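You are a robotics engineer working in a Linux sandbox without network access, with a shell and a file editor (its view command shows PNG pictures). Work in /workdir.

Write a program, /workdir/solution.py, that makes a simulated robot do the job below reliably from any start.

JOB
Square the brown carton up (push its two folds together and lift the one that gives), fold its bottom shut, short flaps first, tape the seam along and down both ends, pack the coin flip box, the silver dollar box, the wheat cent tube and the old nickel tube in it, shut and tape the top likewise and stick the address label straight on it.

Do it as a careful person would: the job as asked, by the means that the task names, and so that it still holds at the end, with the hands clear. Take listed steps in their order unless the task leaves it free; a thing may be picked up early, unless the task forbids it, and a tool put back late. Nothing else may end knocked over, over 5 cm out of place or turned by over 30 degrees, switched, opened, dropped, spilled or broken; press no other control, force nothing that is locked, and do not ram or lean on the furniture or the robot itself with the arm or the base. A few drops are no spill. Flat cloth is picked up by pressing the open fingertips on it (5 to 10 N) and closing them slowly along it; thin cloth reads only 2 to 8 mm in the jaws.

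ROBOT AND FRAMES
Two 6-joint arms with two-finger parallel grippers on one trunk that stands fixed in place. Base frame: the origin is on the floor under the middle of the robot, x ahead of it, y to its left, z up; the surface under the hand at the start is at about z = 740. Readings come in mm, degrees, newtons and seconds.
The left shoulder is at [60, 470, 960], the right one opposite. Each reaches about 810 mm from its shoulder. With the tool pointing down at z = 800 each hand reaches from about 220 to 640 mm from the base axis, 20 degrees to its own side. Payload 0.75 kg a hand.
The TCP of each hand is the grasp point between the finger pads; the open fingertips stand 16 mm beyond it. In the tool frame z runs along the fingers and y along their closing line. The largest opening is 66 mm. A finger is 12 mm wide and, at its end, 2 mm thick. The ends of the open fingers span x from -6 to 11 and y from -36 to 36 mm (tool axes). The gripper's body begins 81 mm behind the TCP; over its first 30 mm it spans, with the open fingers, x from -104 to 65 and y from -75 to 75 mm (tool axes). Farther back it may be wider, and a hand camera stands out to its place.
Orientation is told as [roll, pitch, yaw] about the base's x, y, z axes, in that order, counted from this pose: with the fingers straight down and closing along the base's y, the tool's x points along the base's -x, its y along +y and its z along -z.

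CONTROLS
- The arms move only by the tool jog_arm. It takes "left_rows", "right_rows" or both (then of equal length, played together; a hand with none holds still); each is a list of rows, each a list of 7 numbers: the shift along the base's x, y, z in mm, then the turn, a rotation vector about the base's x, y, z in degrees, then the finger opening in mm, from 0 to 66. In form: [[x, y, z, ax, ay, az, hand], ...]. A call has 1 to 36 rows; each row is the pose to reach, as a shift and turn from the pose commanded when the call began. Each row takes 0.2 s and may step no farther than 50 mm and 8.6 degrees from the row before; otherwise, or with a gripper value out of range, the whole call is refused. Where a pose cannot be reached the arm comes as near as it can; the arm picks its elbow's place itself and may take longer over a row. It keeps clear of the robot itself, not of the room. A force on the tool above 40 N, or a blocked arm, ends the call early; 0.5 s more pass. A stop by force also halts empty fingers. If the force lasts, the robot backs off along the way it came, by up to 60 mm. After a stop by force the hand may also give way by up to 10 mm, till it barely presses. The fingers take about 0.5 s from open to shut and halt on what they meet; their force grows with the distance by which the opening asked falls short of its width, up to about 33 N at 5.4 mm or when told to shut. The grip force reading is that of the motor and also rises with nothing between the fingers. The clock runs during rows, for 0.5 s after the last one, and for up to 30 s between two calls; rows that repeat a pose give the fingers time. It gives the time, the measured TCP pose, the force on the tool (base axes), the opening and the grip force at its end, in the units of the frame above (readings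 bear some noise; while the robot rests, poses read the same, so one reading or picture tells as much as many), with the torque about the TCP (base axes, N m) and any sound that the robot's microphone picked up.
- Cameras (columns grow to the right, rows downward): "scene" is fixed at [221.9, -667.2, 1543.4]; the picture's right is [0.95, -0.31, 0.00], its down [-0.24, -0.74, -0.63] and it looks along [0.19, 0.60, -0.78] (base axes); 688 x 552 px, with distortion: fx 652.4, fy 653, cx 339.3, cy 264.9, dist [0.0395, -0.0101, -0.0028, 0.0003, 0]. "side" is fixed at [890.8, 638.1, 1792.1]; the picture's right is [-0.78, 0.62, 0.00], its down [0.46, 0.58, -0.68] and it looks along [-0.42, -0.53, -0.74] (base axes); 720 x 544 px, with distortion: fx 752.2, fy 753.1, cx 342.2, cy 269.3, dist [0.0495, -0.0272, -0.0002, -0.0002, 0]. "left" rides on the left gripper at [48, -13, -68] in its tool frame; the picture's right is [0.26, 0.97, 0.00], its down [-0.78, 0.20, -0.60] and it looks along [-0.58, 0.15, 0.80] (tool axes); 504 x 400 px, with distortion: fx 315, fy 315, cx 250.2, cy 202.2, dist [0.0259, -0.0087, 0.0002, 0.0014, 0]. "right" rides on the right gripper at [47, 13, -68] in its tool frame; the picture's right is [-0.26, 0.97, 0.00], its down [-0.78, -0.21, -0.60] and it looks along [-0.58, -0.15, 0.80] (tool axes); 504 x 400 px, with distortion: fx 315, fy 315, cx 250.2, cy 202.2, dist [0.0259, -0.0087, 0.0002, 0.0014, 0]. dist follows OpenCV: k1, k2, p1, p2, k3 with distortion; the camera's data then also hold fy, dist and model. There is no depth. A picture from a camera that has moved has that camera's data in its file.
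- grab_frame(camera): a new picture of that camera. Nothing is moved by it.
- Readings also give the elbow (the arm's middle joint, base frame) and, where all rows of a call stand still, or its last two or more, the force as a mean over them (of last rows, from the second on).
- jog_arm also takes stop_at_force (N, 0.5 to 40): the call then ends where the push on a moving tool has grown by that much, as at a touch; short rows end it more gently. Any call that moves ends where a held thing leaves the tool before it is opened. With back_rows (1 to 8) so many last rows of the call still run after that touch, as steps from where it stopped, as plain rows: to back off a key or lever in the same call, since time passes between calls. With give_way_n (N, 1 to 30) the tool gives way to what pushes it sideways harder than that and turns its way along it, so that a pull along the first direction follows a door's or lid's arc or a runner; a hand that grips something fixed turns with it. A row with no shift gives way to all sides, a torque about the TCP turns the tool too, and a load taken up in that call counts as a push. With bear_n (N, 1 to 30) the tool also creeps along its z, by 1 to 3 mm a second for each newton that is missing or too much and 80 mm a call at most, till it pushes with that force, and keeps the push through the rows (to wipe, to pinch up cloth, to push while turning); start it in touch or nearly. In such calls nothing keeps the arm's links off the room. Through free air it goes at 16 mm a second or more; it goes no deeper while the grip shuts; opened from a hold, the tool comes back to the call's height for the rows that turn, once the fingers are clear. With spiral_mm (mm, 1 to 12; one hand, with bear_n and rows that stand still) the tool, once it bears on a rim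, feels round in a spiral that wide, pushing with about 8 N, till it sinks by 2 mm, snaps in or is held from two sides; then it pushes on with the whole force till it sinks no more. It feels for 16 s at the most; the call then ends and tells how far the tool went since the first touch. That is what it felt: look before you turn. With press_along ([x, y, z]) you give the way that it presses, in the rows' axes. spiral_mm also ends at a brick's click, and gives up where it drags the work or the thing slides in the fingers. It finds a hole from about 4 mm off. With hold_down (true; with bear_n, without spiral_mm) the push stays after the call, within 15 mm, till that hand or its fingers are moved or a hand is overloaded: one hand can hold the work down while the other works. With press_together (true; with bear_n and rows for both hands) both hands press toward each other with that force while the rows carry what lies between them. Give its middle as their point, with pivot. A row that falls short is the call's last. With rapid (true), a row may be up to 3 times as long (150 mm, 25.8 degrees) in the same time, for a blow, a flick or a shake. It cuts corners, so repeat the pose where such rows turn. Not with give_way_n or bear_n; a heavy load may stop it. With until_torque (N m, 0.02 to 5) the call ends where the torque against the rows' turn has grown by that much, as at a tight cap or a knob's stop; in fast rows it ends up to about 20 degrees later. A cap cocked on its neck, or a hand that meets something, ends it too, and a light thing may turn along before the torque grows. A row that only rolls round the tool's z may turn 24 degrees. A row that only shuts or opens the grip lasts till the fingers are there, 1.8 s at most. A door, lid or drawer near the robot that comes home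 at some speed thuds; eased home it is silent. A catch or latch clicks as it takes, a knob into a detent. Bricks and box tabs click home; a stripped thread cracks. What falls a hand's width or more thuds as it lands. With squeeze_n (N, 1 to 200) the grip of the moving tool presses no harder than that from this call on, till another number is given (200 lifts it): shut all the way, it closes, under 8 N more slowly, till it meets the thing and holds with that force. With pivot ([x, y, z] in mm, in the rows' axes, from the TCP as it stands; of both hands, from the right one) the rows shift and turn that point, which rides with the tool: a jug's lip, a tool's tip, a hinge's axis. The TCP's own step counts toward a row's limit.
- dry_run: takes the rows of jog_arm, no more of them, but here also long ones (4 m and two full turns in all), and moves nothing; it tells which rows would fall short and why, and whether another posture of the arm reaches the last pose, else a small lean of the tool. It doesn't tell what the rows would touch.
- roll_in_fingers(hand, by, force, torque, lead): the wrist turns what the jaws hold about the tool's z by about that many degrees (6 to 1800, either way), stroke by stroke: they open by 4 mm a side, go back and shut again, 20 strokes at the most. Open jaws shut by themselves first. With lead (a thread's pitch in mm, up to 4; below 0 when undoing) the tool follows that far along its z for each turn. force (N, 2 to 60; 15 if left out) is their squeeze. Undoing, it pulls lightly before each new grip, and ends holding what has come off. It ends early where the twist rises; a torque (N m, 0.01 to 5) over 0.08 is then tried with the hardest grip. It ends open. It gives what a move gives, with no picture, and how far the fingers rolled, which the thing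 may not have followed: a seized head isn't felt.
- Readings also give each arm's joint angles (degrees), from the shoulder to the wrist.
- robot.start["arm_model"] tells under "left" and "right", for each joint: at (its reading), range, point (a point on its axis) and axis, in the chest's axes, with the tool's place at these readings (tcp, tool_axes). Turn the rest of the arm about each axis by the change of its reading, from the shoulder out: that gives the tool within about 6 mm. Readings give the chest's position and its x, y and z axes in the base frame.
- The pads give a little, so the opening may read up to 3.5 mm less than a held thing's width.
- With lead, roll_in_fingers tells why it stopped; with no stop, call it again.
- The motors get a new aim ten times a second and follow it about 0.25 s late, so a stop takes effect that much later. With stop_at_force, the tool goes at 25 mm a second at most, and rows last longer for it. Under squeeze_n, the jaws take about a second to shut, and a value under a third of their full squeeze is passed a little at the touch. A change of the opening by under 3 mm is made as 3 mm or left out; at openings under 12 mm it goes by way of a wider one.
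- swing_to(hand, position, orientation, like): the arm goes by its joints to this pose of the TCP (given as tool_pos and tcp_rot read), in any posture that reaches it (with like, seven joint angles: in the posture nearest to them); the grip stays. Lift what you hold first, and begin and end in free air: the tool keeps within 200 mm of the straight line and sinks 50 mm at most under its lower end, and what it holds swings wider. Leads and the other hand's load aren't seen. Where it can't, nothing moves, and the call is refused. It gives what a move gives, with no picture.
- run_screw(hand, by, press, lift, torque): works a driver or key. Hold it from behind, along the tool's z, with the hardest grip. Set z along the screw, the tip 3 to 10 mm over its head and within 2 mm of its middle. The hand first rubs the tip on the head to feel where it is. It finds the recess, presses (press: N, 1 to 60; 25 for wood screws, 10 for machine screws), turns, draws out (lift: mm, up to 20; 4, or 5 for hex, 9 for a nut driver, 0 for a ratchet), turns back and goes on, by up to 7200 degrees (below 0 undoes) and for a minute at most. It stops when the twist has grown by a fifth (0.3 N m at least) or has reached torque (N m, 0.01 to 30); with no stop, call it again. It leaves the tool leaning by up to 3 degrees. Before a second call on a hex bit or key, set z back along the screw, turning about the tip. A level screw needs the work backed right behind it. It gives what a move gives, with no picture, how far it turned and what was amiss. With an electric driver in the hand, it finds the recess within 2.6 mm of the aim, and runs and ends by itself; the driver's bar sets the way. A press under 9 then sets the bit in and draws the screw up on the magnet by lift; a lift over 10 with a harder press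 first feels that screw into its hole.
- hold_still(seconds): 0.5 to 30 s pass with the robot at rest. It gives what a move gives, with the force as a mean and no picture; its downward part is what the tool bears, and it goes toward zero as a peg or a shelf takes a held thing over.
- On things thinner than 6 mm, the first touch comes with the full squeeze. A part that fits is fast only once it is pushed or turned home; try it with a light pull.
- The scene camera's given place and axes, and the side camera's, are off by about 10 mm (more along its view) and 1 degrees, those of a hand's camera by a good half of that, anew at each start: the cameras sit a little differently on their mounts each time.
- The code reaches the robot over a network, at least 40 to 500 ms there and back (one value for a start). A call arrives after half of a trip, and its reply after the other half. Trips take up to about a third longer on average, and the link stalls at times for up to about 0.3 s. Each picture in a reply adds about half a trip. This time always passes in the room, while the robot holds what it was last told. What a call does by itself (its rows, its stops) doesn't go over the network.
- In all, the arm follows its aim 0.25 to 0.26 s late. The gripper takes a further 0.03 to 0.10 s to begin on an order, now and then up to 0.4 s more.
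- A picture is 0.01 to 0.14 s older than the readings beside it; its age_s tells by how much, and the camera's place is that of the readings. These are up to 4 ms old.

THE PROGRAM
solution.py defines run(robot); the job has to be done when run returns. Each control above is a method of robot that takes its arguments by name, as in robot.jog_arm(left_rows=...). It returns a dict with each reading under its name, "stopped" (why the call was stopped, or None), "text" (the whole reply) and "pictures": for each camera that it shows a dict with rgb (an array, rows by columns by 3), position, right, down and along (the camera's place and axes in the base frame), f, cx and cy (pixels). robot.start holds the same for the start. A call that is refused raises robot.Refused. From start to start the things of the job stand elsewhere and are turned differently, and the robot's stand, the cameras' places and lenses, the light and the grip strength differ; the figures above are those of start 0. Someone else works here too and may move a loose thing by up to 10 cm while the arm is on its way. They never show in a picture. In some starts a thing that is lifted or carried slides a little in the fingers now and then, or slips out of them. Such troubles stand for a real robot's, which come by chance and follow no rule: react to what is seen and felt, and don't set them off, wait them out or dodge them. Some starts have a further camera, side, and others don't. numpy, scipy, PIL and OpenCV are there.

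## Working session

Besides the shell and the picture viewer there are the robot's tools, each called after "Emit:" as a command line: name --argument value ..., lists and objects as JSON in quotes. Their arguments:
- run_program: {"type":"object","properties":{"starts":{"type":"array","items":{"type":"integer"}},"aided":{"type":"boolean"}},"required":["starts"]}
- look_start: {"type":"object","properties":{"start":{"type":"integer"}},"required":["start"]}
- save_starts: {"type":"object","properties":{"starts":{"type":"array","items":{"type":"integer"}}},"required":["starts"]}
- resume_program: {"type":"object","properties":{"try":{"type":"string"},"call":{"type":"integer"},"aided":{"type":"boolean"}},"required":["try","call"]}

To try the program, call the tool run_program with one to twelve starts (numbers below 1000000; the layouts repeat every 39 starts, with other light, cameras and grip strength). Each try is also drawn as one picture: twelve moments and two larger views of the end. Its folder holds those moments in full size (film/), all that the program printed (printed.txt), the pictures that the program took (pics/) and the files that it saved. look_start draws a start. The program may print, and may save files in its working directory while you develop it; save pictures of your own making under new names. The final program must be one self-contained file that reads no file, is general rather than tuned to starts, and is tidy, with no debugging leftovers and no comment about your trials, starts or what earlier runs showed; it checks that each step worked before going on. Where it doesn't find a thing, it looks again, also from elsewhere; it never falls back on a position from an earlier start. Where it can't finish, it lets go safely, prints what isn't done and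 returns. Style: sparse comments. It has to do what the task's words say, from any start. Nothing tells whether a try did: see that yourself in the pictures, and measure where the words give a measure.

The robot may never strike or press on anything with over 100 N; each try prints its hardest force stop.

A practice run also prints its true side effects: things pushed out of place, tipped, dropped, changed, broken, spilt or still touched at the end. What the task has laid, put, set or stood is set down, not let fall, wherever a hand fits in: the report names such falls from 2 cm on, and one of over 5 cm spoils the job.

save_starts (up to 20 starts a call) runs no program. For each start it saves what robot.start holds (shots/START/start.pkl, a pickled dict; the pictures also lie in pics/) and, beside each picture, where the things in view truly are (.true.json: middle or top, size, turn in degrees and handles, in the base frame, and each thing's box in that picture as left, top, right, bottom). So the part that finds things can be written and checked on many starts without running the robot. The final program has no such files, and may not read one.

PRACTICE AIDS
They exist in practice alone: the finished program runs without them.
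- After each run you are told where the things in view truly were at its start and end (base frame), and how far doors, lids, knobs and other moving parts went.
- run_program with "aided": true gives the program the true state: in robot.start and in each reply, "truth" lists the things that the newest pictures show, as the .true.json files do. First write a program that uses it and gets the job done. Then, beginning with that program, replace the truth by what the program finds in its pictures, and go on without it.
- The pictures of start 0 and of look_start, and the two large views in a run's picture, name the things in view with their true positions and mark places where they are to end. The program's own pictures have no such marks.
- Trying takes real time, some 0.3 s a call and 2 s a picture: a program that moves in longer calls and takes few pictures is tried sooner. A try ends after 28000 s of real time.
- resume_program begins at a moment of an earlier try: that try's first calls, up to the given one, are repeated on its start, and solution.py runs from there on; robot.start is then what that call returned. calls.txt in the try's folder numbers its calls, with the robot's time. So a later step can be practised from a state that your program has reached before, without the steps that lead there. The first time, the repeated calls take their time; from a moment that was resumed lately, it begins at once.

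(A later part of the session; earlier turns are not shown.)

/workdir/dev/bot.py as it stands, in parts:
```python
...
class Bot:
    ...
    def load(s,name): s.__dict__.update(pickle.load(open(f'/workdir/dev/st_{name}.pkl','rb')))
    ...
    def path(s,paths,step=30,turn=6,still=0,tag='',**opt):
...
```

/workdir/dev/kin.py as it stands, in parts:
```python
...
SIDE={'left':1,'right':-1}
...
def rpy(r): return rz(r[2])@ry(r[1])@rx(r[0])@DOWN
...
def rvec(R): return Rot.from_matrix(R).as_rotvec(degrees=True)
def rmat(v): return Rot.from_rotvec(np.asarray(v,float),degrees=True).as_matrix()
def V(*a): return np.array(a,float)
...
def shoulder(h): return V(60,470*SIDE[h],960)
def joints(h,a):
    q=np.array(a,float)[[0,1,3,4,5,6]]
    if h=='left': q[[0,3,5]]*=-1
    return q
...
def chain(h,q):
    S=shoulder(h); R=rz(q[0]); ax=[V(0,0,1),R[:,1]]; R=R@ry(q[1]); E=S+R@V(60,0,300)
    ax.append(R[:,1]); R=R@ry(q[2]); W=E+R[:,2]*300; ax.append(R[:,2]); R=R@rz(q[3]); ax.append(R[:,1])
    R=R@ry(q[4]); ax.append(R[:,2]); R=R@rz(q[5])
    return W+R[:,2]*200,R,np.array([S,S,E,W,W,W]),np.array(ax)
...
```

Emit:
run_program --starts '[0,18,1]' --aided true

```text
start 0: the program ran to its end; ended at 151 s after 140 calls; force stops 0; side effects: none; picture: runs/005_start0/film.png
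truly, at the start (base frame, mm): brown carton middle [442.0, -169.0, 742.0], turned -94.0 degrees; coin flip box middle [390.0, 138.0, 768.0], turned -101.0 degrees; brown carton inside top [400.0, -166.0, 818.0], turned -94.0 degrees; silver dollar box middle [300.0, 156.0, 761.0], turned -101.0 degrees; wheat cent tube middle [376.0, 288.0, 762.0], turned -101.0 degrees; old nickel tube middle [364.0, 229.0, 762.0], turned -101.0 degrees; address label middle [564.0, 96.0, 815.0], turned -111.0 degrees; goods board middle [360.0, 207.0, 744.0], turned -101.0 degrees; brown carton left bottom flap middle [362.0, -129.0, 748.0], turned to 0.0 degrees (shut 90.0, open 0.0); brown carton front bottom flap middle [356.0, -164.0, 742.0], turned to 0.0 degrees (shut 90.0, open 0.0); brown carton left wall middle [444.0, -134.0, 748.0], turned to 2.0 degrees (shut 90.0, open 0.0); brown carton back bottom flap middle [347.0, -313.0, 751.0], turned to 0.0 degrees (shut 90.0, open 0.0); brown carton back wall middle [433.0, -319.0, 751.0], turned to 178.0 degrees (shut 90.0, open 0.0); label feeder middle [588.0, 87.0, 777.0], turned -111.0 degrees; brown carton left top flap middle [526.0, -139.0, 748.0], turned to 0.0 degrees (shut 90.0, open 0.0); brown carton right bottom flap middle [348.0, -349.0, 744.0], turned to -0.0 degrees (shut 90.0, open 0.0)
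truly, at the end (base frame, mm): brown carton middle [442.0, -169.0, 742.0], turned -94.0 degrees; coin flip box middle [390.0, 138.0, 768.0], turned -101.0 degrees; brown carton inside top [400.0, -166.0, 818.0], turned -94.0 degrees; silver dollar box middle [300.0, 156.0, 761.0], turned -101.0 degrees; wheat cent tube middle [376.0, 288.0, 762.0], turned -101.0 degrees; old nickel tube middle [364.0, 229.0, 762.0], turned -101.0 degrees; address label middle [564.0, 96.0, 815.0], turned -111.0 degrees; brown carton right bottom flap middle [348.0, -349.0, 744.0], turned to -0.0 degrees (shut 90.0, open 0.0); brown carton back bottom flap middle [347.0, -313.0, 751.0], turned to 0.0 degrees (shut 90.0, open 0.0); brown carton right wall middle [431.0, -354.0, 744.0], turned to 2.0 degrees (shut 90.0, open 0.0); brown carton back wall middle [433.0, -319.0, 751.0], turned to 178.0 degrees (shut 90.0, open 0.0); red tape gun middle [464.0, -579.0, 769.0], turned 16.0 degrees; brown carton right top flap middle [513.0, -359.0, 744.0], turned to -0.0 degrees (shut 90.0, open 0.0); brown carton back top flap middle [519.0, -324.0, 751.0], turned to 0.0 degrees (shut 90.0, open 0.0); goods board middle [360.0, 207.0, 744.0], turned -101.0 degrees; brown carton front bottom flap middle [356.0, -164.0, 742.0], turned to 0.0 degrees (shut 90.0, open 0.0)
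truly, parts that move: brown carton left bottom flap turns from 90 (shut) to 0 (open) degrees: 0 at the start, 0 to 0 on the way, 0 at the end; brown carton front bottom flap turns from 90 (shut) to 0 (open) degrees: 0 at the start, 0 to 0 on the way, 0 at the end; brown carton left wall turns from 90 (shut) to 0 (open) degrees: 2 at the start, 2 to 2 on the way, 2 at the end; brown carton back bottom flap turns from 90 (shut) to 0 (open) degrees: 0 at the start, 0 to 0 on the way, 0 at the end; brown carton back wall turns from 90 (shut) to 0 (open) degrees: 178 at the start, 178 to 178 on the way, 178 at the end; brown carton left top flap turns from 90 (shut) to 0 (open) degrees: 0 at the start, 0 to 0 on the way, 0 at the end; brown carton right bottom flap turns from 90 (shut) to 0 (open) degrees: -0 at the start, -0 to -0 on the way, -0 at the end; brown carton right wall turns from 90 (shut) to 0 (open) degrees: 2 at the start, 2 to 2 on the way, 2 at the end
 [-0.   0.5 -0.   0.3 -0.2 -0.1] [ 0.8 -0.  -0.2]
left 19 [-41.4   9.3  94.1 -12.4  73.2  45.2] [0.1 1.7 0.1 0.1 0.3 0.3] [ 0.1 -0.2 -0.5]
left 20 [  1.6   4.4 101.8 -61.3  78.4 -28.7] [-0.2  1.4  0.2  0.5 -0.2  0.2] [ 0.3 -0.2 -0. ]
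left 21 [-18.8  10.2 122.1 -68.1  70.9  20.3] [ 0.   0.2 -0.2  0.5  0.1 -0.5] [ 0.4 -0.4  0.1]
left 22 [ 11.7  -3.6 119.6 -52.6  97.8  40.8] [-0.1  1.1  0.8  0.  -0.4 -0.1] [ 0.3  0.2 -0.4]
right 1 [ 27.2  11.7  93.1  -3.6  93.4 -38.4] [-0.1  0.4  0.6  0.2 -0.2  0. ] [ 0.6  0.4 -0.3]
right 2 [  2.  -21.3 134.6  64.6  70.1   7.2] [ 0.1  1.1 -0.2 -0.6  0.1 -0. ] [0.7 0.4 0.1]
right 3 [ 74.4  44.3  59.  -41.5  65.6 146.4] [ 0.   0.5  0.7  0.5  0.  -0.3] [-0.3  0.6 -0.3]
right 4 [ 18.6   1.8 124.1  40.4  44.6 -83. ] [ 0.1  1.4 -0.  -0.3  0.1 -0. ] [ 0.7  0.1 -0.4]
right 5 [ 31.3  38.7  53.   26.4 105.3  45.8] [-0.2  0.5  0.6 -0.2  0.  -0.3] [-0.1 -0.  -0.1]
right 6 [ 8.7  0.9 99.4 18.6 85.6 10.2] [ 0.2  1.6 -0.2 -0.1  0.3  0.5] [ 0.5  0.2 -0.2]
right 7 [22.7 27.8 75.5 -1.9 86.9 51.8] [-0.   0.4  0.8  0.2 -0.2 -0.1] [ 0.2  0.2 -0.9]
right 8 [  5.3   5.2 104.   30.6  90.5 -59. ] [ 0.2  1.6  0.  -0.5 -0.3  0.3] [-0.   0.3 -0.5]
right 9 [ 43.4  32.6  60.9  -9.7 115.3 -22.8] [-0.   0.3  0.7  0.2 -0.1 -0.1] [ 0.4 -0.2  0.1]
right 10 [ 20.8  30.9  44.6   4.7 115.7  55.5] [-0.   1.4  0.7 -0.1 -0.2 -0.1] [ 0.3  0.3 -0.4]
right 11 [24.9 21.6 83.1 27.7 89.1 46.2] [-0.   2.1 -0.4 -0.4  0.4 -0.1] [ 0.3  0.3 -0.3]
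right 12 [ 47.6  34.3  66.1  -8.   82.7 126.9] [-0.1  0.5  0.6  0.3  0.1 -0.4] [ 0.5  0.  -0.6]
right 13 [ 42.6  34.7  65.5  -7.  108.3 -12. ] [ 0.2  0.5  0.6 -0.1 -0.2 -0.1] [-0.1  0.4 -0.2]
right 14 [  0.6   5.3 105.7  27.7  83.5 -62.8] [ 0.3  1.5 -0.  -0.6  0.   0.2] [ 0.3  0.1 -0.3]
right 15 [ 59.7  14.4  73.3 -15.   68.6 122.9] [-0.2  0.6  0.4  0.6  0.5 -0.4] [ 0.3 -0.  -0.1]
right 16 [ 28.5   7.5 101.6  12.3  66.6  17.6] [ 0.1  1.8 -0.1 -0.4  0.2  0.5] [ 0.3  0.3 -0.7]
right 17 [ 15.9   1.3  90.1   9.2  91.9 -38.1] [ 0.1  1.5  0.7  0.1 -0.1  0.1] [ 0.5  0.1 -0.2]
right 18 [ 14.1   5.3 114.2  41.4  77.2 -57.1] [ 0.1  0.2  0.  -0.4  0.   0.2] [ 0.3  0.2 -0.2]
right 19 [62.2 35.5 43.1  2.6 96.9 40.4] [ 0.1  0.8  0.3  0.1  0.3 -0.1] [ 0.2  0.4 -1. ]
right 20 [ 47.6  21.8  78.7  -6.2  87.9 117.5] [ 0.   1.8  0.   0.2  0.  -0.4] [ 0.2  0.3 -0.3]
right 21 [ 41.5  25.5  80.1 -12.6 109.4  -9.7] [ 0.2  0.4  0.2  0.1 -0.4  0.1] [ 0.   0.2 -0.4]
right 22 [ 31.2   3.6 114.9  61.2  38.3  17.7] [ 0.3  1.6 -0.  -0.6  0.1  0.2] [ 0.4  0.6 -0.5]

start 18: the program ran to its end; ended at 194 s after 140 calls; force stops 0; side effects: none; picture: runs/005_start18/film.png
truly, at the start (base frame, mm): brown carton middle [473.0, -27.0, 742.0], turned -82.0 degrees; coin flip box middle [462.0, 298.0, 768.0], turned 2.0 degrees; brown carton inside top [431.0, -33.0, 818.0], turned -82.0 degrees; silver dollar box middle [465.0, 206.0, 761.0], turned 2.0 degrees; wheat cent tube middle [319.0, 250.0, 762.0], turned 2.0 degrees; old nickel tube middle [379.0, 252.0, 762.0], turned 2.0 degrees; address label middle [595.0, 234.0, 815.0], turned -95.0 degrees; brown carton front bottom flap middle [387.0, -40.0, 742.0], turned to 0.0 degrees (shut 90.0, open 0.0); brown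 carton left bottom flap middle [386.0, -4.0, 748.0], turned to 0.0 degrees (shut 90.0, open 0.0); brown carton back bottom flap middle [409.0, -188.0, 751.0], turned to 0.0 degrees (shut 90.0, open 0.0); goods board middle [401.0, 252.0, 744.0], turned 2.0 degrees; brown carton left wall middle [467.0, 7.0, 748.0], turned to 2.0 degrees (shut 90.0, open 0.0); brown carton back wall middle [494.0, -176.0, 751.0], turned to 178.0 degrees (shut 90.0, open 0.0); brown carton left top flap middle [549.0, 19.0, 748.0], turned to 0.0 degrees (shut 90.0, open 0.0); brown carton front top flap middle [558.0, -15.0, 742.0], turned to 0.0 degrees (shut 90.0, open 0.0); brown carton back top flap middle [579.0, -163.0, 751.0], turned to 0.0 degrees (shut 90.0, open 0.0)
truly, at the end (base frame, mm): brown carton middle [473.0, -27.0, 742.0], turned -82.0 degrees; coin flip box middle [462.0, 298.0, 768.0], turned 2.0 degrees; brown carton inside top [431.0, -33.0, 818.0], turned -82.0 degrees; silver dollar box middle [465.0, 206.0, 761.0], turned 2.0 degrees; wheat cent tube middle [319.0, 250.0, 762.0], turned 2.0 degrees; old nickel tube middle [379.0, 252.0, 762.0], turned 2.0 degrees; address label middle [595.0, 234.0, 815.0], turned -95.0 degrees; red tape gun middle [482.0, -400.0, 769.0], turned 32.0 degrees; goods board middle [401.0, 252.0, 744.0], turned 2.0 degrees; brown carton right bottom flap middle [417.0, -222.0, 744.0], turned to -0.0 degrees (shut 90.0, open 0.0); brown carton back bottom flap middle [409.0, -188.0, 751.0], turned to 0.0 degrees (shut 90.0, open 0.0); brown carton back wall middle [494.0, -176.0, 751.0], turned to 178.0 degrees (shut 90.0, open 0.0); label feeder middle [621.0, 231.0, 777.0], turned -95.0 degrees
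truly, parts that move: brown carton front bottom flap turns from 90 (shut) to 0 (open) degrees: 0 at the start, 0 to 0 on the way, 0 at the end; brown carton left bottom flap turns from 90 (shut) to 0 (open) degrees: 0 at the start, 0 to 0 on the way, 0 at the end; brown carton back bottom flap turns from 90 (shut) to 0 (open) degrees: 0 at the start, 0 to 0 on the way, 0 at the end; brown carton left wall turns from 90 (shut) to 0 (open) degrees: 2 at the start, 2 to 2 on the way, 2 at the end; brown carton back wall turns from 90 (shut) to 0 (open) degrees: 178 at the start, 178 to 178 on the way, 178 at the end; brown carton left top flap turns from 90 (shut) to 0 (open) degrees: 0 at the start, 0 to 0 on the way, 0 at the end; brown carton front top flap turns from 90 (shut) to 0 (open) degrees: 0 at the start, 0 to 0 on the way, 0 at the end; brown carton back top flap turns from 90 (shut) to 0 (open) degrees: 0 at the start, 0 to 0 on the way, 0 at the end
  0.7  0.1  0.3 -0.1 -0.2] [ 0.5 -0.3 -0.5]
left 19 [-41.4   9.3  94.1 -12.4  73.2  45.2] [ 0.1  1.8 -0.   0.2  0.3  0.2] [ 0.2 -0.1 -0.7]
left 20 [  1.6   4.4 101.8 -61.3  78.4 -28.7] [-0.1  1.7 -0.1  0.3  0.   0.3] [ 0.7 -0.5  0.1]
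left 21 [-18.8  10.2 122.1 -68.1  70.9  20.3] [ 0.   0.2 -0.1  0.4 -0.1 -0.2] [ 0.6 -0.2 -0.5]
left 22 [ 11.7  -3.6 119.6 -52.6  97.8  40.8] [-0.2  1.2  0.6  0.1 -0.1 -0.4] [ 0.7 -0.3  0.1]
right 1 [ 27.2  11.7  93.1  -3.6  93.4 -38.4] [ 0.1  0.2  0.8 -0.1 -0.4  0. ] [ 0.3  0.1 -0.1]
right 2 [  2.  -21.3 134.6  64.6  70.1   7.2] [ 0.1  0.8  0.  -0.5  0.1 -0.1] [ 0.5 -0.1 -0.3]
right 3 [ 74.4  44.3  59.  -41.5  65.6 146.4] [ 0.1  0.7  0.6  0.4  0.  -0.4] [-0.2  0.6 -1.5]
right 4 [ 18.6   1.8 124.1  40.4  44.6 -83. ] [ 0.3  1.4 -0.1 -0.7  0.1  0.4] [ 0.3 -0.1 -0.7]
right 5 [ 31.3  38.7  53.   26.4 105.3  45.8] [-0.1  0.3  1.2 -0.1 -0.7 -0.2] [ 0.4  0.3 -0.8]
right 6 [ 8.7  0.9 99.4 18.6 85.6 10.2] [ 0.1  1.4  0.1 -0.1 -0.  -0. ] [ 0.2  0.3 -0.2]
right 7 [22.7 27.8 75.5 -1.9 86.9 51.8] [-0.   0.6  0.4  0.2  0.1 -0.3] [ 0.4  0.  -0.5]
right 8 [  5.3   5.2 104.   30.6  90.5 -59. ] [ 0.2  1.4  0.  -0.4 -0.2  0. ] [-0.1  0.3 -0.2]
right 9 [ 43.4  32.6  60.9  -9.7 115.3 -22.8] [ 0.1  0.5  0.7  0.1 -0.2 -0.3] [ 0.3 -0.2 -0.8]
right 10 [ 20.8  30.9  44.6   4.7 115.7  55.5] [ 0.1  1.9  0.7 -0.1 -0.1 -0.4] [ 0.1  0.3 -0.6]
right 11 [24.9 21.6 83.1 27.7 89.1 46.2] [-0.1  1.8  0.1 -0.3 -0.1  0.1] [ 0.4  0.2 -0.3]
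right 12 [ 47.6  34.3  66.1  -8.   82.7 126.9] [ 0.1  0.2  1.1  0.1 -0.3 -0.2] [0.5 0.2 0.1]
right 13 [ 42.6  34.7  65.5  -7.  108.3 -12. ] [ 0.2  0.5  0.6 -0.1 -0.3  0.1] [ 0.3  0.2 -0.3]
right 14 [  0.6   5.3 105.7  27.7  83.5 -62.8] [ 0.2  1.3 -0.  -0.5 -0.1  0.4] [ 0.8  0.4 -0.1]
right 15 [ 59.7  14.4  73.3 -15.   68.6 122.9] [-0.2  0.6  0.5  0.5  0.2 -0.4] [ 0.7  0.3 -0.3]
right 16 [ 28.5   7.5 101.6  12.3  66.6  17.6] [ 0.1  1.6  0.1 -0.3  0.1  0. ] [ 0.2 -0.2 -1. ]
right 17 [ 15.9   1.3  90.1   9.2  91.9 -38.1] [ 0.1  1.4  0.8 -0.3 -0.3  0.4] [ 0.5 -0.2 -0.1]
right 18 [ 14.1   5.3 114.2  41.4  77.2 -57.1] [ 0.   0.3 -0.2 -0.4  0.2  0.3] [ 0.5 -0.2 -0.1]
right 19 [62.2 35.5 43.1  2.6 96.9 40.4] [ 0.1  0.6  0.4  0.1  0.1 -0.1] [-0.   0.3 -0.1]
right 20 [ 47.6  21.8  78.7  -6.2  87.9 117.5] [ 0.1  1.7  0.1  0.1 -0.2 -0.1] [ 0.   0.9 -0.4]
right 21 [ 41.5  25.5  80.1 -12.6 109.4  -9.7] [ 0.2  0.5 -0.1  0.  -0.3  0.3] [ 0.4  0.  -0.3]
right 22 [ 31.2   3.6 114.9  61.2  38.3  17.7] [ 0.3  1.6 -0.1 -0.6  0.1  0.3] [ 0.   0.3 -0.4]

start 1: the program ran to its end; ended at 141 s after 140 calls; force stops 0; side effects: none; picture: runs/005_start1/film.png
truly, at the start (base frame, mm): brown carton middle [533.0, -236.0, 742.0], turned -101.0 degrees; coin flip box middle [431.0, 148.0, 768.0], turned 77.0 degrees; brown carton inside top [492.0, -228.0, 818.0], turned -101.0 degrees; silver dollar box middle [521.0, 127.0, 761.0], turned 77.0 degrees; wheat cent tube middle [441.0, -2.0, 762.0], turned 77.0 degrees; old nickel tube middle [455.0, 56.0, 762.0], turned 77.0 degrees; address label middle [661.0, 89.0, 815.0], turned -90.0 degrees; brown carton back bottom flap middle [420.0, -366.0, 751.0], turned to 0.0 degrees (shut 90.0, open 0.0); brown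 carton back wall middle [504.0, -383.0, 751.0], turned to 178.0 degrees (shut 90.0, open 0.0); brown carton right bottom flap middle [417.0, -401.0, 744.0], turned to -0.0 degrees (shut 90.0, open 0.0); brown carton front bottom flap middle [448.0, -219.0, 742.0], turned to 0.0 degrees (shut 90.0, open 0.0); brown carton right wall middle [497.0, -418.0, 744.0], turned to 2.0 degrees (shut 90.0, open 0.0); brown carton left bottom flap middle [459.0, -185.0, 748.0], turned to 0.0 degrees (shut 90.0, open 0.0); brown carton left wall middle [540.0, -201.0, 748.0], turned to 2.0 degrees (shut 90.0, open 0.0); brown carton back top flap middle [589.0, -400.0, 751.0], turned to 0.0 degrees (shut 90.0, open 0.0); brown carton right top flap middle [578.0, -433.0, 744.0], turned to -0.0 degrees (shut 90.0, open 0.0)
truly, at the end (base frame, mm): brown carton middle [533.0, -236.0, 742.0], turned -101.0 degrees; coin flip box middle [431.0, 148.0, 768.0], turned 77.0 degrees; brown carton inside top [492.0, -228.0, 818.0], turned -101.0 degrees; silver dollar box middle [521.0, 127.0, 761.0], turned 77.0 degrees; wheat cent tube middle [441.0, -2.0, 762.0], turned 77.0 degrees; old nickel tube middle [455.0, 56.0, 762.0], turned 77.0 degrees; address label middle [661.0, 89.0, 815.0], turned -90.0 degrees; brown carton back bottom flap middle [420.0, -366.0, 751.0], turned to 0.0 degrees (shut 90.0, open 0.0); brown carton right bottom flap middle [417.0, -401.0, 744.0], turned to -0.0 degrees (shut 90.0, open 0.0); brown carton right wall middle [497.0, -418.0, 744.0], turned to 2.0 degrees (shut 90.0, open 0.0); brown carton back wall middle [504.0, -383.0, 751.0], turned to 178.0 degrees (shut 90.0, open 0.0); brown carton front bottom flap middle [448.0, -219.0, 742.0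], turned to 0.0 degrees (shut 90.0, open 0.0); brown carton right top flap middle [578.0, -433.0, 744.0], turned to -0.0 degrees (shut 90.0, open 0.0); brown carton back top flap middle [589.0, -400.0, 751.0], turned to 0.0 degrees (shut 90.0, open 0.0); brown carton left bottom flap middle [459.0, -185.0, 748.0], turned to 0.0 degrees (shut 90.0, open 0.0); red tape gun middle [554.0, -612.0, 769.0], turned 15.0 degrees
truly, parts that move: brown carton back bottom flap turns from 90 (shut) to 0 (open) degrees: 0 at the start, 0 to 0 on the way, 0 at the end; brown carton back wall turns from 90 (shut) to 0 (open) degrees: 178 at the start, 178 to 178 on the way, 178 at the end; brown carton right bottom flap turns from 90 (shut) to 0 (open) degrees: -0 at the start, -0 to -0 on the way, -0 at the end; brown carton front bottom flap turns from 90 (shut) to 0 (open) degrees: 0 at the start, 0 to 0 on the way, 0 at the end; brown carton right wall turns from 90 (shut) to 0 (open) degrees: 2 at the start, 2 to 2 on the way, 2 at the end; brown carton left bottom flap turns from 90 (shut) to 0 (open) degrees: 0 at the start, 0 to 0 on the way, 0 at the end; brown carton left wall turns from 90 (shut) to 0 (open) degrees: 2 at the start, 2 to 2 on the way, 2 at the end; brown carton back top flap turns from 90 (shut) to 0 (open) degrees: 0 at the start, 0 to 0 on the way, 0 at the end
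 68.1] [-0.2  0.5  0.1  0.5 -0.4 -0. ] [ 0.2 -0.2 -0.8]
left 19 [-41.4   9.3  94.1 -12.4  73.2  45.2] [-0.   1.6  0.1  0.2  0.3  0.1] [-0.1 -0.2 -0.2]
left 20 [  1.6   4.4 101.8 -61.3  78.4 -28.7] [-0.2  1.5  0.1  0.5 -0.2  0.2] [ 0.3 -0.6  0.2]
left 21 [-18.8  10.2 122.1 -68.1  70.9  20.3] [ 0.1  0.3 -0.1  0.4  0.1 -0.4] [ 0.6 -0.1 -0.2]
left 22 [ 11.7  -3.6 119.6 -52.6  97.8  40.8] [-0.2  1.1  0.5  0.3 -0.2 -0.4] [ 0.3 -0.2 -0.4]
right 1 [ 27.2  11.7  93.1  -3.6  93.4 -38.4] [ 0.1  0.3  0.8 -0.1 -0.3  0.5] [ 0.5 -0.1 -0.4]
right 2 [  2.  -21.3 134.6  64.6  70.1   7.2] [ 0.3  0.7 -0.1 -0.8 -0.1  0.2] [0.4 0.3 0.1]
right 3 [ 74.4  44.3  59.  -41.5  65.6 146.4] [0.1 0.6 0.8 0.2 0.  0. ] [ 0.3  0.5 -0.6]
right 4 [ 18.6   1.8 124.1  40.4  44.6 -83. ] [ 0.2  1.4 -0.  -0.5 -0.   0.5] [ 0.3  0.1 -0.3]
right 5 [ 31.3  38.7  53.   26.4 105.3  45.8] [-0.1  0.5  0.9  0.1 -0.3 -0.3] [-0.3  0.7 -0.5]
right 6 [ 8.7  0.9 99.4 18.6 85.6 10.2] [ 0.1  1.5  0.   0.  -0.   0.3] [ 0.4 -0.  -0.4]
right 7 [22.7 27.8 75.5 -1.9 86.9 51.8] [-0.   0.5  0.6  0.3  0.  -0.4] [ 0.   0.7 -0.9]
right 8 [  5.3   5.2 104.   30.6  90.5 -59. ] [-0.   1.5  0.  -0.4 -0.1  0.1] [ 0.6  0.1 -0.5]
right 9 [ 43.4  32.6  60.9  -9.7 115.3 -22.8] [ 0.2  0.3  0.9  0.  -0.3 -0.2] [ 0.3 -0.1 -0.7]
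right 10 [ 20.8  30.9  44.6   4.7 115.7  55.5] [-0.   1.1  0.6 -0.1 -0.1 -0.3] [ 0.3  0.5 -0.6]
right 11 [24.9 21.6 83.1 27.7 89.1 46.2] [ 0.1  1.9 -0.1 -0.5  0.2  0.3] [ 0.4  0.5 -0.8]
right 12 [ 47.6  34.3  66.1  -8.   82.7 126.9] [-0.   0.6  0.5  0.4  0.3 -0.3] [ 0.2  0.5 -0.8]
right 13 [ 42.6  34.7  65.5  -7.  108.3 -12. ] [ 0.1  0.5  0.6 -0.1 -0.3  0.1] [-0.2  0.2 -0.1]
right 14 [  0.6   5.3 105.7  27.7  83.5 -62.8] [ 0.2  1.5 -0.1 -0.6  0.   0.2] [ 0.4  0.2 -0.4]
right 15 [ 59.7  14.4  73.3 -15.   68.6 122.9] [-0.2  0.5  0.7  0.6  0.3 -0.6] [ 0.4  0.6 -0.5]
right 16 [ 28.5   7.5 101.6  12.3  66.6  17.6] [ 0.   1.6 -0.  -0.1  0.1  0.2] [0.3 0.6 0.2]
right 17 [ 15.9   1.3  90.1   9.2  91.9 -38.1] [ 0.1  1.5  0.7 -0.1 -0.2  0.3] [ 0.4 -0.2 -0.2]
right 18 [ 14.1   5.3 114.2  41.4  77.2 -57.1] [ 0.2  0.4 -0.2 -0.6  0.1  0.4] [ 0.2 -0.  -0.4]
right 19 [62.2 35.5 43.1  2.6 96.9 40.4] [-0.   0.5  0.8  0.2 -0.1 -0.3] [ 0.4  0.4 -0.5]
right 20 [ 47.6  21.8  78.7  -6.2  87.9 117.5] [-0.1  1.8  0.   0.2 -0.1 -0.2] [ 0.5  0.5 -0.3]
right 21 [ 41.5  25.5  80.1 -12.6 109.4  -9.7] [ 0.   0.5  0.   0.1 -0.3  0.2] [ 0.5 -0.  -0.5]
right 22 [ 31.2   3.6 114.9  61.2  38.3  17.7] [ 0.1  1.6 -0.2 -0.8  0.4  0.1] [0.1 0.8 0. ]
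```

```bash
cd /workdir; cat > tools/ba.py <<'EOF'
import sys,pickle; sys.path[:0]=['/workdir/dev','/workdir/tools']
import cv2, numpy as np
from kin import *
from scipy.optimize import least_squares
from scipy.sparse import lil_matrix
np.set_printoptions(precision=2,suppress=True,linewidth=170)
def norm(c,uv):
    K=np.array([[c['f'],0,c['cx']],[0,c['fy'],c['cy']],[0,0,1]])
    return cv2.undistortPoints(uv.reshape(-1,1,2).astype(float),K,np.array(c['dist'])).reshape(-1,2)
def camR(c):
    u,_,v=np.linalg.svd(np.stack([c['right'],c['down'],c['along']],1)); return u@v
def tracks(run):
    L=[e for e in pickle.load(open(run+'/log.pkl','rb')) if e['kind']=='pic']
    masks={}
    for h in SIDE:
        g=np.stack([e['pic']['rgb'].mean(2) for e in L if e['cam']==h])
        m=(np.percentile(g,70,axis=0)<95).astype(np.uint8); masks[h]=(1-cv2.dilate(m,np.ones((11,11))))*255
    sift=cv2.SIFT_create(1500,contrastThreshold=.015)
    for e in L:
        g=cv2.cvtColor(e['pic']['rgb'],cv2.COLOR_RGB2GRAY)
        k,d=sift.detectAndCompute(g,masks.get(e['cam']))
        uv=np.array([x.pt for x in k])-.25; e['n']=norm(e['pic'],uv); d=np.sqrt(d/d.sum(1,keepdims=True)); e['d']=d; e['uv']=uv
    par={}
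    def find(a):
        while par.setdefault(a,a)!=a: a=par[a]
        return a
    for i,a in enumerate(L):
        for j,b in enumerate(L[:i]):
            S=a['d']@b['d'].T; o=np.argsort(-S,1)[:,:2]; r=np.arange(len(S))
            d1=np.sqrt(np.maximum(2-2*S[r,o[:,0]],0)); d2=np.sqrt(np.maximum(2-2*S[r,o[:,1]],0))
            ok=(d1<.75*d2)&(S.argmax(0)[o[:,0]]==r)
            ia,ib=r[ok],o[ok,0]
            if len(ia)<15: continue
            E,m=cv2.findEssentialMat(a['n'][ia],b['n'][ib],np.eye(3),cv2.RANSAC,.999,1.2/315)
            if m is None or m.sum()<14: continue
            for x,y in zip(ia[m[:,0]>0],ib[m[:,0]>0]): par[find((i,x))]=find((j,y))
    G={}
    for a in par: G.setdefault(find(a),[]).append(a)
    T=[t for t in G.values() if len(t)>=3 and len({i for i,_ in t})==len(t)]
    return L,T
def tri(C,Rs,ci,pi,xy,NP):
    d=np.einsum('nij,nj->ni',Rs[ci],np.c_[xy,np.ones(len(xy))]); d/=np.linalg.norm(d,axis=1)[:,None]
    M=np.eye(3)-d[:,:,None]*d[:,None,:]; A=np.zeros((NP,3,3)); b=np.zeros((NP,3))
    np.add.at(A,pi,M); np.add.at(b,pi,np.einsum('nij,nj->ni',M,C[ci]))
    return np.linalg.solve(A+1e-7*np.eye(3),b[...,None])[...,0]
def solve(L,T):
    C0=np.array([e['pic']['position'] for e in L]); R0=np.array([camR(e['pic']) for e in L]); F=np.array([e['pic']['f'] for e in L])
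    ci=np.array([i for t in T for i,_ in t]); pi=np.array([k for k,t in enumerate(T) for _ in t]); xy=np.array([L[i]['n'][x] for t in T for i,x in t])
    C,Rs=C0.copy(),R0.copy(); N=len(L); NP=len(T); X=tri(C,Rs,ci,pi,xy,NP)
    good=(np.abs(X-V(500,-100,800))<V(600,800,250)).all(1); w0=good[pi]*1.
    for it in range(40):
        d=X[pi]-C[ci]; y=np.einsum('nji,nj->ni',Rs[ci],d); y[:,2]=np.maximum(y[:,2],30)
        r=(y[:,:2]/y[:,2:]-xy)*F[ci,None]; e=np.linalg.norm(r,axis=1); sc=max(.7,30*.7**it)
        w=w0/(1+(e/sc)**2)/.25
        Jy=np.zeros((len(ci),2,3)); Jy[:,0,0]=Jy[:,1,1]=1/y[:,2]; Jy[:,:,2]=-y[:,:2]/y[:,2:]**2; Jy*=F[ci,None,None]
        JX=np.einsum('nab,ncb->nac',Jy,Rs[ci]); JR=np.cross(JX,d[:,None,:])*D; JC=np.concatenate([-JX,JR],2)
        U=np.zeros((N,6,6)); Vv=np.zeros((NP,3,3))+1e-4*np.eye(3); W=np.zeros((N,6,NP,3)); gc=np.zeros((N,6)); gx=np.zeros((NP,3))
        np.add.at(U,ci,w[:,None,None]*np.einsum('nai,naj->nij',JC,JC)); np.add.at(Vv,pi,w[:,None,None]*np.einsum('nai,naj->nij',JX,JX))
        W[ci,:,pi,:]=w[:,None,None]*np.einsum('nai,naj->nij',JC,JX)
        np.add.at(gc,ci,w[:,None]*np.einsum('nai,na->ni',JC,r)); np.add.at(gx,pi,w[:,None]*np.einsum('nai,na->ni',JX,r))
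        pr=1/V(15,15,15,4,4,4)**2; dev=np.c_[C-C0,Rot.from_matrix(Rs@R0.transpose(0,2,1)).as_rotvec(degrees=True)]
        Vi=np.linalg.inv(Vv); Wf=W.reshape(N*6,NP,3); Y=np.einsum('api,pij->apj',Wf,Vi).reshape(N*6,-1)
        S=-Y@Wf.reshape(N*6,-1).T
        for i in range(N): S[6*i:6*i+6,6*i:6*i+6]+=U[i]+np.diag(pr)
        dc=-np.linalg.solve(S,(gc+pr*dev).ravel()-Y@gx.ravel())
        dx=-np.einsum('pij,pj->pi',Vi,gx+np.einsum('api,a->pi',Wf,dc)); dc=dc.reshape(N,6)
        C+=dc[:,:3]; Rs=Rot.from_rotvec(dc[:,3:],degrees=True).as_matrix()@Rs; X+=np.clip(dx,-30,30)
    inl=(e<1.5)&(w0>0); cnt=np.bincount(ci[inl],minlength=N)
    print('obs',len(e),'inl',inl.sum(),'rms',np.sqrt((e[inl]**2).mean()),'cnt',cnt)
    return C,Rs,X,cnt,np.bincount(pi[inl],minlength=NP),S
if __name__=='__main__':
    for run in sys.argv[1:]:
        L,T=tracks(run); C,Rs,X,cnt,pc,S=solve(L,T)
        out=[dict(cam=e['cam'],C=C[i],R=Rs[i],cnt=cnt[i],C0=e['pic']['position'],R0=camR(e['pic']),last=e['last'],cmd=e['cmd']) for i,e in enumerate(L)]
        pickle.dump((out,X[pc>=3],S),open(run+'/ba.pkl','wb'))
EOF
time python3 tools/ba.py runs/005_start{0,18,1}; python3 - <<'EOF'
import sys,pickle; sys.path[:0]=['/workdir/dev','/workdir/tools']
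from ba import *
out,X,S=pickle.load(open('runs/005_start0/ba.pkl','rb'))
for o in out:
    if o['cnt']<40: continue
    h=o['cam']
    if h in SIDE:
        Rt=rpy(o['last'][h+'_tcp_rot']); p=np.array(o['last'][h+'_tool_pos']); dR=o['R']@o['R0'].T
        print(h[0],o['cnt'],joints(h,o['last'][h+'_joint angles']).round(0),'dC',(o['C']-o['C0']).round(1),'rot(tool)',(Rt.T@rvec(dR)).round(1),'dTCP',(o['C']+dR@(p-o['C0'])-p).round(1))
    else: print(h,o['cnt'],o['C']-o['C0'],rvec(o['R']@o['R0'].T))
print(np.histogram(X[:,2],np.arange(720,840,4))[0])
EOF
```

```text
obs 7315 inl 6229 rms 0.4644847149871533 cnt [166  78 124 149 236 138 194 108 218  67 151 172 250 210 237 143 211 174 144 122 176 247 202 272 170  92  64 209 139  96  25  98  21 119  22  32  23  20  17 135 146  64
 152 112  97  31   9 147]
obs 4936 inl 4054 rms 0.48289453556039436 cnt [126 164 128  79 145  99  89  53 105   9  85  81 126 166 152  98 124  82  64  51  92 145  97 172 147 150  53 134  66  46  18  47   2 121  26   7   8   0   7 140  55  35
 121 102 104   0   5 128]
obs 7318 inl 6040 rms 0.486212000154084 cnt [151  90 121 111 232  95 136 109 243  53 148 152 177 191 187 162 231  99 130 114 181 213 157 239 176  93 107 210 145  92  42 123   9 153  68  12  54   0  47 181 128  91
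 182 103  89   0  21 192]
scene 166 [  1.03   6.77 -11.63] [ 0.02  0.01 -0.36]
side 78 [ 2.18  0.6  -5.54] [-0.14 -0.26  0.26]
l 124 [  1.  -6. 127. -39.  71.  33.] dC [-4.   0.6  1. ] rot(tool) [ 0.7 -1.3  2.5] dTCP [-2.7 -1.5  3.7]
l 149 [-44.  22.  88. -10.  70. -53.] dC [-3.5 -3.5  1.7] rot(tool) [1.4 0.3 2.3] dTCP [-2.7 -7.   1.5]
l 236 [-17.  14.  87. -22.  83.  70.] dC [-4.8  7.5 -2. ] rot(tool) [-0.7 -1.3  2.6] dTCP [-5.7  5.9  0.1]
l 138 [-18.  43.  58. -18. 115.  43.] dC [-4.7  6.9  2. ] rot(tool) [ 0.2 -1.3  3.3] dTCP [-5.2  3.8  4.2]
l 194 [-14.  21.  86. -41. 102.  -2.] dC [-4.1  1.3  5.3] rot(tool) [ 1.2 -0.8  3.3] dTCP [-2.5 -2.2  7.5]
l 108 [-36.  36.  54. -20.  78. -72.] dC [-1.5 -3.4  5.1] rot(tool) [1.3 0.7 2.7] dTCP [ 0.5 -6.7  5.5]
l 218 [-34.  18.  84. -37.  74.  -6.] dC [-5.2  0.7  4. ] rot(tool) [ 1.1 -0.8  2.6] dTCP [-4.6 -2.2  6.4]
l 67 [-41.  34.  67. -34.  87.  -6.] dC [-5.7  1.9  3.9] rot(tool) [ 1.1 -0.8  2.8] dTCP [-5.6 -1.6  5.9]
l 151 [-28.  23.  72.   5.  88.  38.] dC [-6.4  6.5 -1.4] rot(tool) [ 0.2 -1.3  2.5] dTCP [-7.7  3.8 -0.7]
l 172 [ -41.   -1.  136.   78.  -22. -152.] dC [-2.  -2.   4.8] rot(tool) [1.  0.3 2. ] dTCP [-1.1 -3.8  6.8]
l 250 [ -7.  -1. 122. -58.  69.  -7.] dC [-0.3 -0.7  5.6] rot(tool) [ 1.4 -0.5  2.6] dTCP [ 2.5 -2.4  7.9]
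l 210 [-14.  -5. 131. -38.  42.  70.] dC [-4.5  3.9 -3.3] rot(tool) [-0.7 -1.   1.9] dTCP [-4.6  2.9 -1.6]
l 237 [-19.  -6. 118. -19.  63.  76.] dC [-3.3  7.3 -3. ] rot(tool) [-0.8 -1.1  2.2] dTCP [-4.1  5.9 -1.4]
l 143 [-38.  -4. 101. -33.  69. -44.] dC [-3.2 -1.6  5.2] rot(tool) [1.5 0.1 2.4] dTCP [-1.9 -4.8  6.7]
l 211 [-22.  37.  44. -29. 106.  13.] dC [-7.4  4.   2. ] rot(tool) [ 0.7 -1.2  3.1] dTCP [-7.7  0.9  4.4]
l 174 [-53.  13.  94.  -2.  71. -53.] dC [-4.9 -2.3  0.2] rot(tool) [1.3 0.3 2.3] dTCP [-4.8 -5.8 -0.1]
l 144 [-46.  38.  38.  -8.  94. -81.] dC [-2.  -2.4  3.3] rot(tool) [1.2 1.1 2.7] dTCP [-0.5 -6.1  2.9]
l 122 [-26.  39.  62. -27.  96.  68.] dC [-4.2  8.2 -0.2] rot(tool) [-0.8 -1.3  2.9] dTCP [-5.   6.8  2.1]
l 176 [-41.  11.  94. -12.  74.  46.] dC [-5.   7.1 -1.5] rot(tool) [-0.2 -1.2  2.4] dTCP [-6.4  5.3  0.1]
l 247 [  1.   6. 102. -61.  78. -28.] dC [0.8 0.9 7.4] rot(tool) [1.7 0.1 2.8] dTCP [ 4.1 -0.7  9.7]
l 202 [-19.  10. 122. -68.  71.  20.] dC [-1.7  0.6  5.3] rot(tool) [ 0.9 -1.   2.7] dTCP [ 0.7 -1.   8. ]
l 272 [ 12.  -2. 120. -53.  97.  41.] dC [-4.6  2.   2.6] rot(tool) [ 0.4 -1.4  3.2] dTCP [-2.8  0.9  6.1]
scene 170 [  0.76   7.03 -11.54] [ 0.01  0.   -0.38]
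side 92 [ 2.57 -0.03 -5.43] [-0.12 -0.25  0.24]
r 64 [ 27.  12.  94.  -3.  93. -38.] dC [ 3.4 -2.2 -1.4] rot(tool) [-1.6 -0.7  0. ] dTCP [ 2.  -0.7 -1.1]
r 209 [  2. -20. 134.  64.  70.   7.] dC [ 6.  -0.6  3.8] rot(tool) [-1.9  0.7  0.4] dTCP [6.2 1.3 5.1]
r 139 [ 74.  45.  60. -41.  66. 146.] dC [ 8.1 -6.  -9.7] rot(tool) [ 2.8 -0.4  0.4] dTCP [  5.3  -8.3 -10.8]
r 96 [ 19.   3. 124.  40.  45. -83.] dC [ 6.8  0.2 -1.7] rot(tool) [ 0.3 -1.4  1.5] dTCP [ 8.5  0.3 -0. ]
r 98 [ 9.  2. 99. 18. 86. 11.] dC [ 3.1 -1.2  1.4] rot(tool) [-1.7  1.   0.1] dTCP [1.9 1.  1.1]
r 119 [  6.   7. 104.  30.  90. -59.] dC [ 3.9  0.8 -1. ] rot(tool) [-0.9 -2.  -0.2] dTCP [4.9 2.5 1.5]
r 135 [  1.   7. 106.  27.  84. -63.] dC [ 4.7  0.6 -0.9] rot(tool) [-0.8 -2.1  0.1] dTCP [5.8 2.1 1.6]
r 146 [ 60.  15.  74. -14.  69. 122.] dC [ 2.4 -1.7 -7.2] rot(tool) [2.3 0.6 0.5] dTCP [-0.5 -2.3 -8.5]
r 64 [ 29.   9. 102.  12.  67.  18.] dC [ 2.5 -1.  -0.8] rot(tool) [-0.8  1.   1. ] dTCP [ 1.  -0.8 -1.7]
r 152 [ 16.   3.  91.   9.  92. -38.] dC [ 2.9 -1.3 -1.8] rot(tool) [-1.4 -1.  -0.1] dTCP [ 2.3  0.5 -1. ]
r 112 [ 14.   6. 114.  41.  77. -57.] dC [5.1 0.7 0.3] rot(tool) [-0.8 -1.8  0.3] dTCP [6.3 1.7 2.3]
r 97 [62. 36. 43.  3. 97. 40.] dC [ 5.3 -4.8 -2. ] rot(tool) [ 0.   2.1 -0.3] dTCP [ 2.9 -5.4 -3.6]
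r 147 [ 32.   5. 115.  61.  38.  18.] dC [ 6.5 -0.8  1. ] rot(tool) [-0.6  0.6  1.5] dTCP [ 5.4 -0.3  0.4]
[  1   6   6  30  96 172  86  53  50  17  14   8  10 103  48  13  18  88  13   7   8   5  10  50  69  10  10   5   7]
real	2m31.435s
user	4m28.288s
sys	0m3.333s
```

```bash
cd /workdir; cat > tools/fitarm.py <<'EOF'
import sys,pickle; sys.path[:0]=['/workdir/dev','/workdir/tools']
from ba import *
def grav(h,q):
    p,R,P,A=chain(h,q); S,E,W=P[0],P[2],P[3]
    ms=[(.8,S+.68*(E-S),1),(.8,E+.35*(W-E),2),(.12,E+.85*(W-E),3),(.3,W+R[:,2]*40,4),(.75,W+R[:,2]*100-R[:,0]*12,5)]
    return np.array([sum(m*9.81e-3*np.cross(c-P[j],V(0,0,-1))@A[j] for m,c,k in ms if k>=j) for j in range(6)])
runs=sys.argv[1:]
data=[]
for r,run in enumerate(runs):
    out,X,S=pickle.load(open(run+'/ba.pkl','rb'))
    for o in out:
        h=o['cam']
        if h in SIDE and o['cnt']>=60:
            p=np.array(o['last'][h+'_tool_pos']); Rt=rpy(o['last'][h+'_tcp_rot']); q0=joints(h,o['last'][h+'_joint angles']); q=ik(h,p,Rt,q0); qc=ik(h,*o['cmd'][h],q0)
            data.append((r,h,q,grav(h,q),Rt.T@(o['C0']-p),Rt.T@o['R0'],o['C'],o['R'],qc))
NR=len(runs)
def model(x,mode):
    per=x[:NR*2*18].reshape(NR,2,18); g=x[NR*36:NR*36+NR*7].reshape(NR,7); sh=x[NR*43:]
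    res=[]
    for r,h,q,tau,c,Rc,C,R,qc in data:
        a=per[r,int(h=='right')]
        qt=q+a[:6]+sh[:6]*tau+sh[6:12]*np.tanh(tau/V(1,.2,.2,.05,.05,.02))+sh[12:18]*np.tanh((qc-q)/.1)
        p,Rt=fk(h,qt); Cm=p+Rt@(c+a[6:9]); Rm=Rt@rmat(a[9:12])@Rc
        B=rmat(a[15:18]); Cm=shoulder(h)+B@(Cm-shoulder(h))+a[12:15]; Rm=B@Rm
        G=rmat(g[r,3:6]); o=V(450,0,800); Cm=o+(1+g[r,6]/100)*G@(Cm-o)+g[r,:3]; Rm=G@Rm
        res.append(np.r_[Cm-C,rvec(Rm@R.T)])
    return np.array(res),per,g,sh
for mode,(sb,sc,sl,sd) in {'offs':(.001,.001,.001,.001),'+compl':(.001,5,.001,.001),'+lash':(.001,5,2,.001),'+dir':(.001,5,2,2),'+base':(1,5,2,2)}.items():
    sig=np.r_[np.tile(np.r_[[2]*6,[4]*3,[1]*3,[5*sb]*3,[.5*sb]*3],NR*2),np.tile([5,5,5,.7,.7,.7,1],NR),[sc]*6,[sl]*6,[sd]*6]
    f=lambda x:np.r_[(model(x*sig,mode)[0]/V(.7,.7,.7,.15,.15,.15)).ravel(),x]
    s=least_squares(f,np.zeros(len(sig)),loss='soft_l1',max_nfev=8); res,per,g,sh=model(s.x*sig,mode)
    print(mode,'rms',np.sqrt((res**2).mean(0)),'med',np.median(abs(res),0),'\n',sh.reshape(3,6))
    if mode in('+dir','+base'): print(per.reshape(-1,18)); print(g)
print(np.std([d[3] for d in data],0),np.mean([d[3] for d in data],0))
EOF
time OMP_NUM_THREADS=1 python3 tools/fitarm.py runs/005_start{0,18,1}
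```

```text
offs rms [0.96 1.89 1.59 0.26 0.31 0.13] med [0.69 0.57 0.9  0.18 0.16 0.07] 
 [[-0.  0. -0. -0. -0. -0.]
 [-0.  0. -0. -0. -0. -0.]
 [-0. -0. -0.  0. -0. -0.]]
+compl rms [1.45 2.51 1.86 0.31 0.32 0.19] med [0.97 1.1  1.39 0.15 0.12 0.1 ] 
 [[-0.    0.   -0.01 -0.3   0.03  0.15]
 [ 0.   -0.   -0.   -0.    0.    0.  ]
 [ 0.    0.   -0.    0.   -0.   -0.  ]]
+lash rms [1.65 2.72 1.6  0.44 0.44 0.26] med [1.03 1.2  0.99 0.21 0.15 0.14] 
 [[ 0.    0.02  0.02 -0.13 -0.28  0.02]
 [ 0.   -0.17 -0.1  -0.14  0.06  0.1 ]
 [ 0.    0.   -0.    0.   -0.   -0.  ]]
+dir rms [1.29 2.3  1.64 0.27 0.26 0.16] med [0.74 0.91 1.23 0.16 0.17 0.09] 
 [[-0.   -0.01  0.03 -0.02 -0.23  0.06]
 [-0.   -0.06 -0.18 -0.01  0.07 -0.03]
 [-0.01 -0.01  0.03  0.07  0.01 -0.01]]
[[ 0.2  -0.25 -0.05 -1.03 -0.34  2.22  2.93 -3.23  0.92 -0.1   0.16  0.68 -0.    0.   -0.   -0.   -0.    0.  ]
 [-1.12  0.57 -0.24  2.04  0.69 -0.71 -0.39 -0.95  0.61  0.31 -0.06 -0.14  0.   -0.   -0.    0.    0.   -0.  ]
 [ 0.08 -0.61  0.15 -0.65 -0.05 -2.37 -0.84  2.1  -1.82  0.28  0.69 -0.69  0.   -0.    0.   -0.    0.    0.  ]
 [-0.46  0.18  0.12  0.91 -1.17  0.69 -0.39  0.73  1.19  0.4  -0.31  0.13 -0.    0.   -0.   -0.   -0.   -0.  ]
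 [-0.86 -0.01  0.33  3.   -0.77 -1.36 -0.77  2.32  0.94 -0.45  0.34 -0.45 -0.    0.   -0.    0.   -0.   -0.  ]
 [-1.27  0.06 -0.49  3.51  1.66 -0.28  0.58 -0.09 -2.37 -0.3   0.02 -0.06  0.   -0.    0.    0.    0.   -0.  ]]
[[ 0.    1.62 -0.97 -0.15 -0.11  0.24  0.23]
 [-0.41  0.16  0.41 -0.24 -0.01 -0.15 -0.29]
 [-0.31  0.06 -0.34 -0.14 -0.    0.2   0.21]]
+base rms [1.08 2.22 1.46 0.25 0.26 0.12] med [0.59 0.82 1.07 0.14 0.18 0.06] 
 [[ 0.   -0.04  0.06 -0.08 -0.2   0.03]
 [ 0.    0.03 -0.27 -0.03  0.06 -0.05]
 [-0.01 -0.11  0.05  0.04 -0.03 -0.01]]
[[ 0.19 -0.22 -0.21 -0.95 -0.46  2.14  2.92 -3.84  1.15 -0.1   0.21  0.7  -1.19  1.42 -0.53 -0.03 -0.04  0.01]
 [-0.93  0.49 -0.13  2.05  0.73 -0.66 -0.14 -0.87  0.7   0.39 -0.07 -0.12  1.37 -0.24 -0.18  0.02  0.02 -0.06]
 [ 0.09 -0.53  0.21 -0.5  -0.13 -2.34 -0.89  2.38 -1.92  0.27  0.71 -0.7   0.01 -0.73  0.87 -0.13  0.    0.01]
 [-0.51  0.15  0.1   1.01 -1.15  0.65 -0.49  0.75  1.14  0.43 -0.3   0.12 -0.41  0.75 -0.54 -0.12 -0.03 -0.03]
 [-0.78 -0.08  0.09  2.9  -0.49 -1.51 -1.03  2.18  0.88 -0.36  0.32 -0.48 -1.    0.8  -2.18  0.11 -0.01 -0.05]
 [-1.1   0.21 -0.33  3.55  1.55 -0.4   0.79 -0.15 -2.2  -0.21 -0.   -0.08  0.9  -0.78  1.75  0.17  0.05 -0.07]]
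[[ 0.18  1.18 -0.71 -0.14 -0.11  0.16  0.17]
 [-0.41  0.03  0.33 -0.25 -0.04 -0.12 -0.29]
 [-0.11  0.03 -0.43 -0.09  0.01  0.07  0.15]]
[0.   1.97 0.3  0.36 0.2  0.04] [ 0.    6.92  3.97  0.15 -0.05 -0.01]
real	1m37.603s
user	1m37.153s
sys	0m0.153s
```

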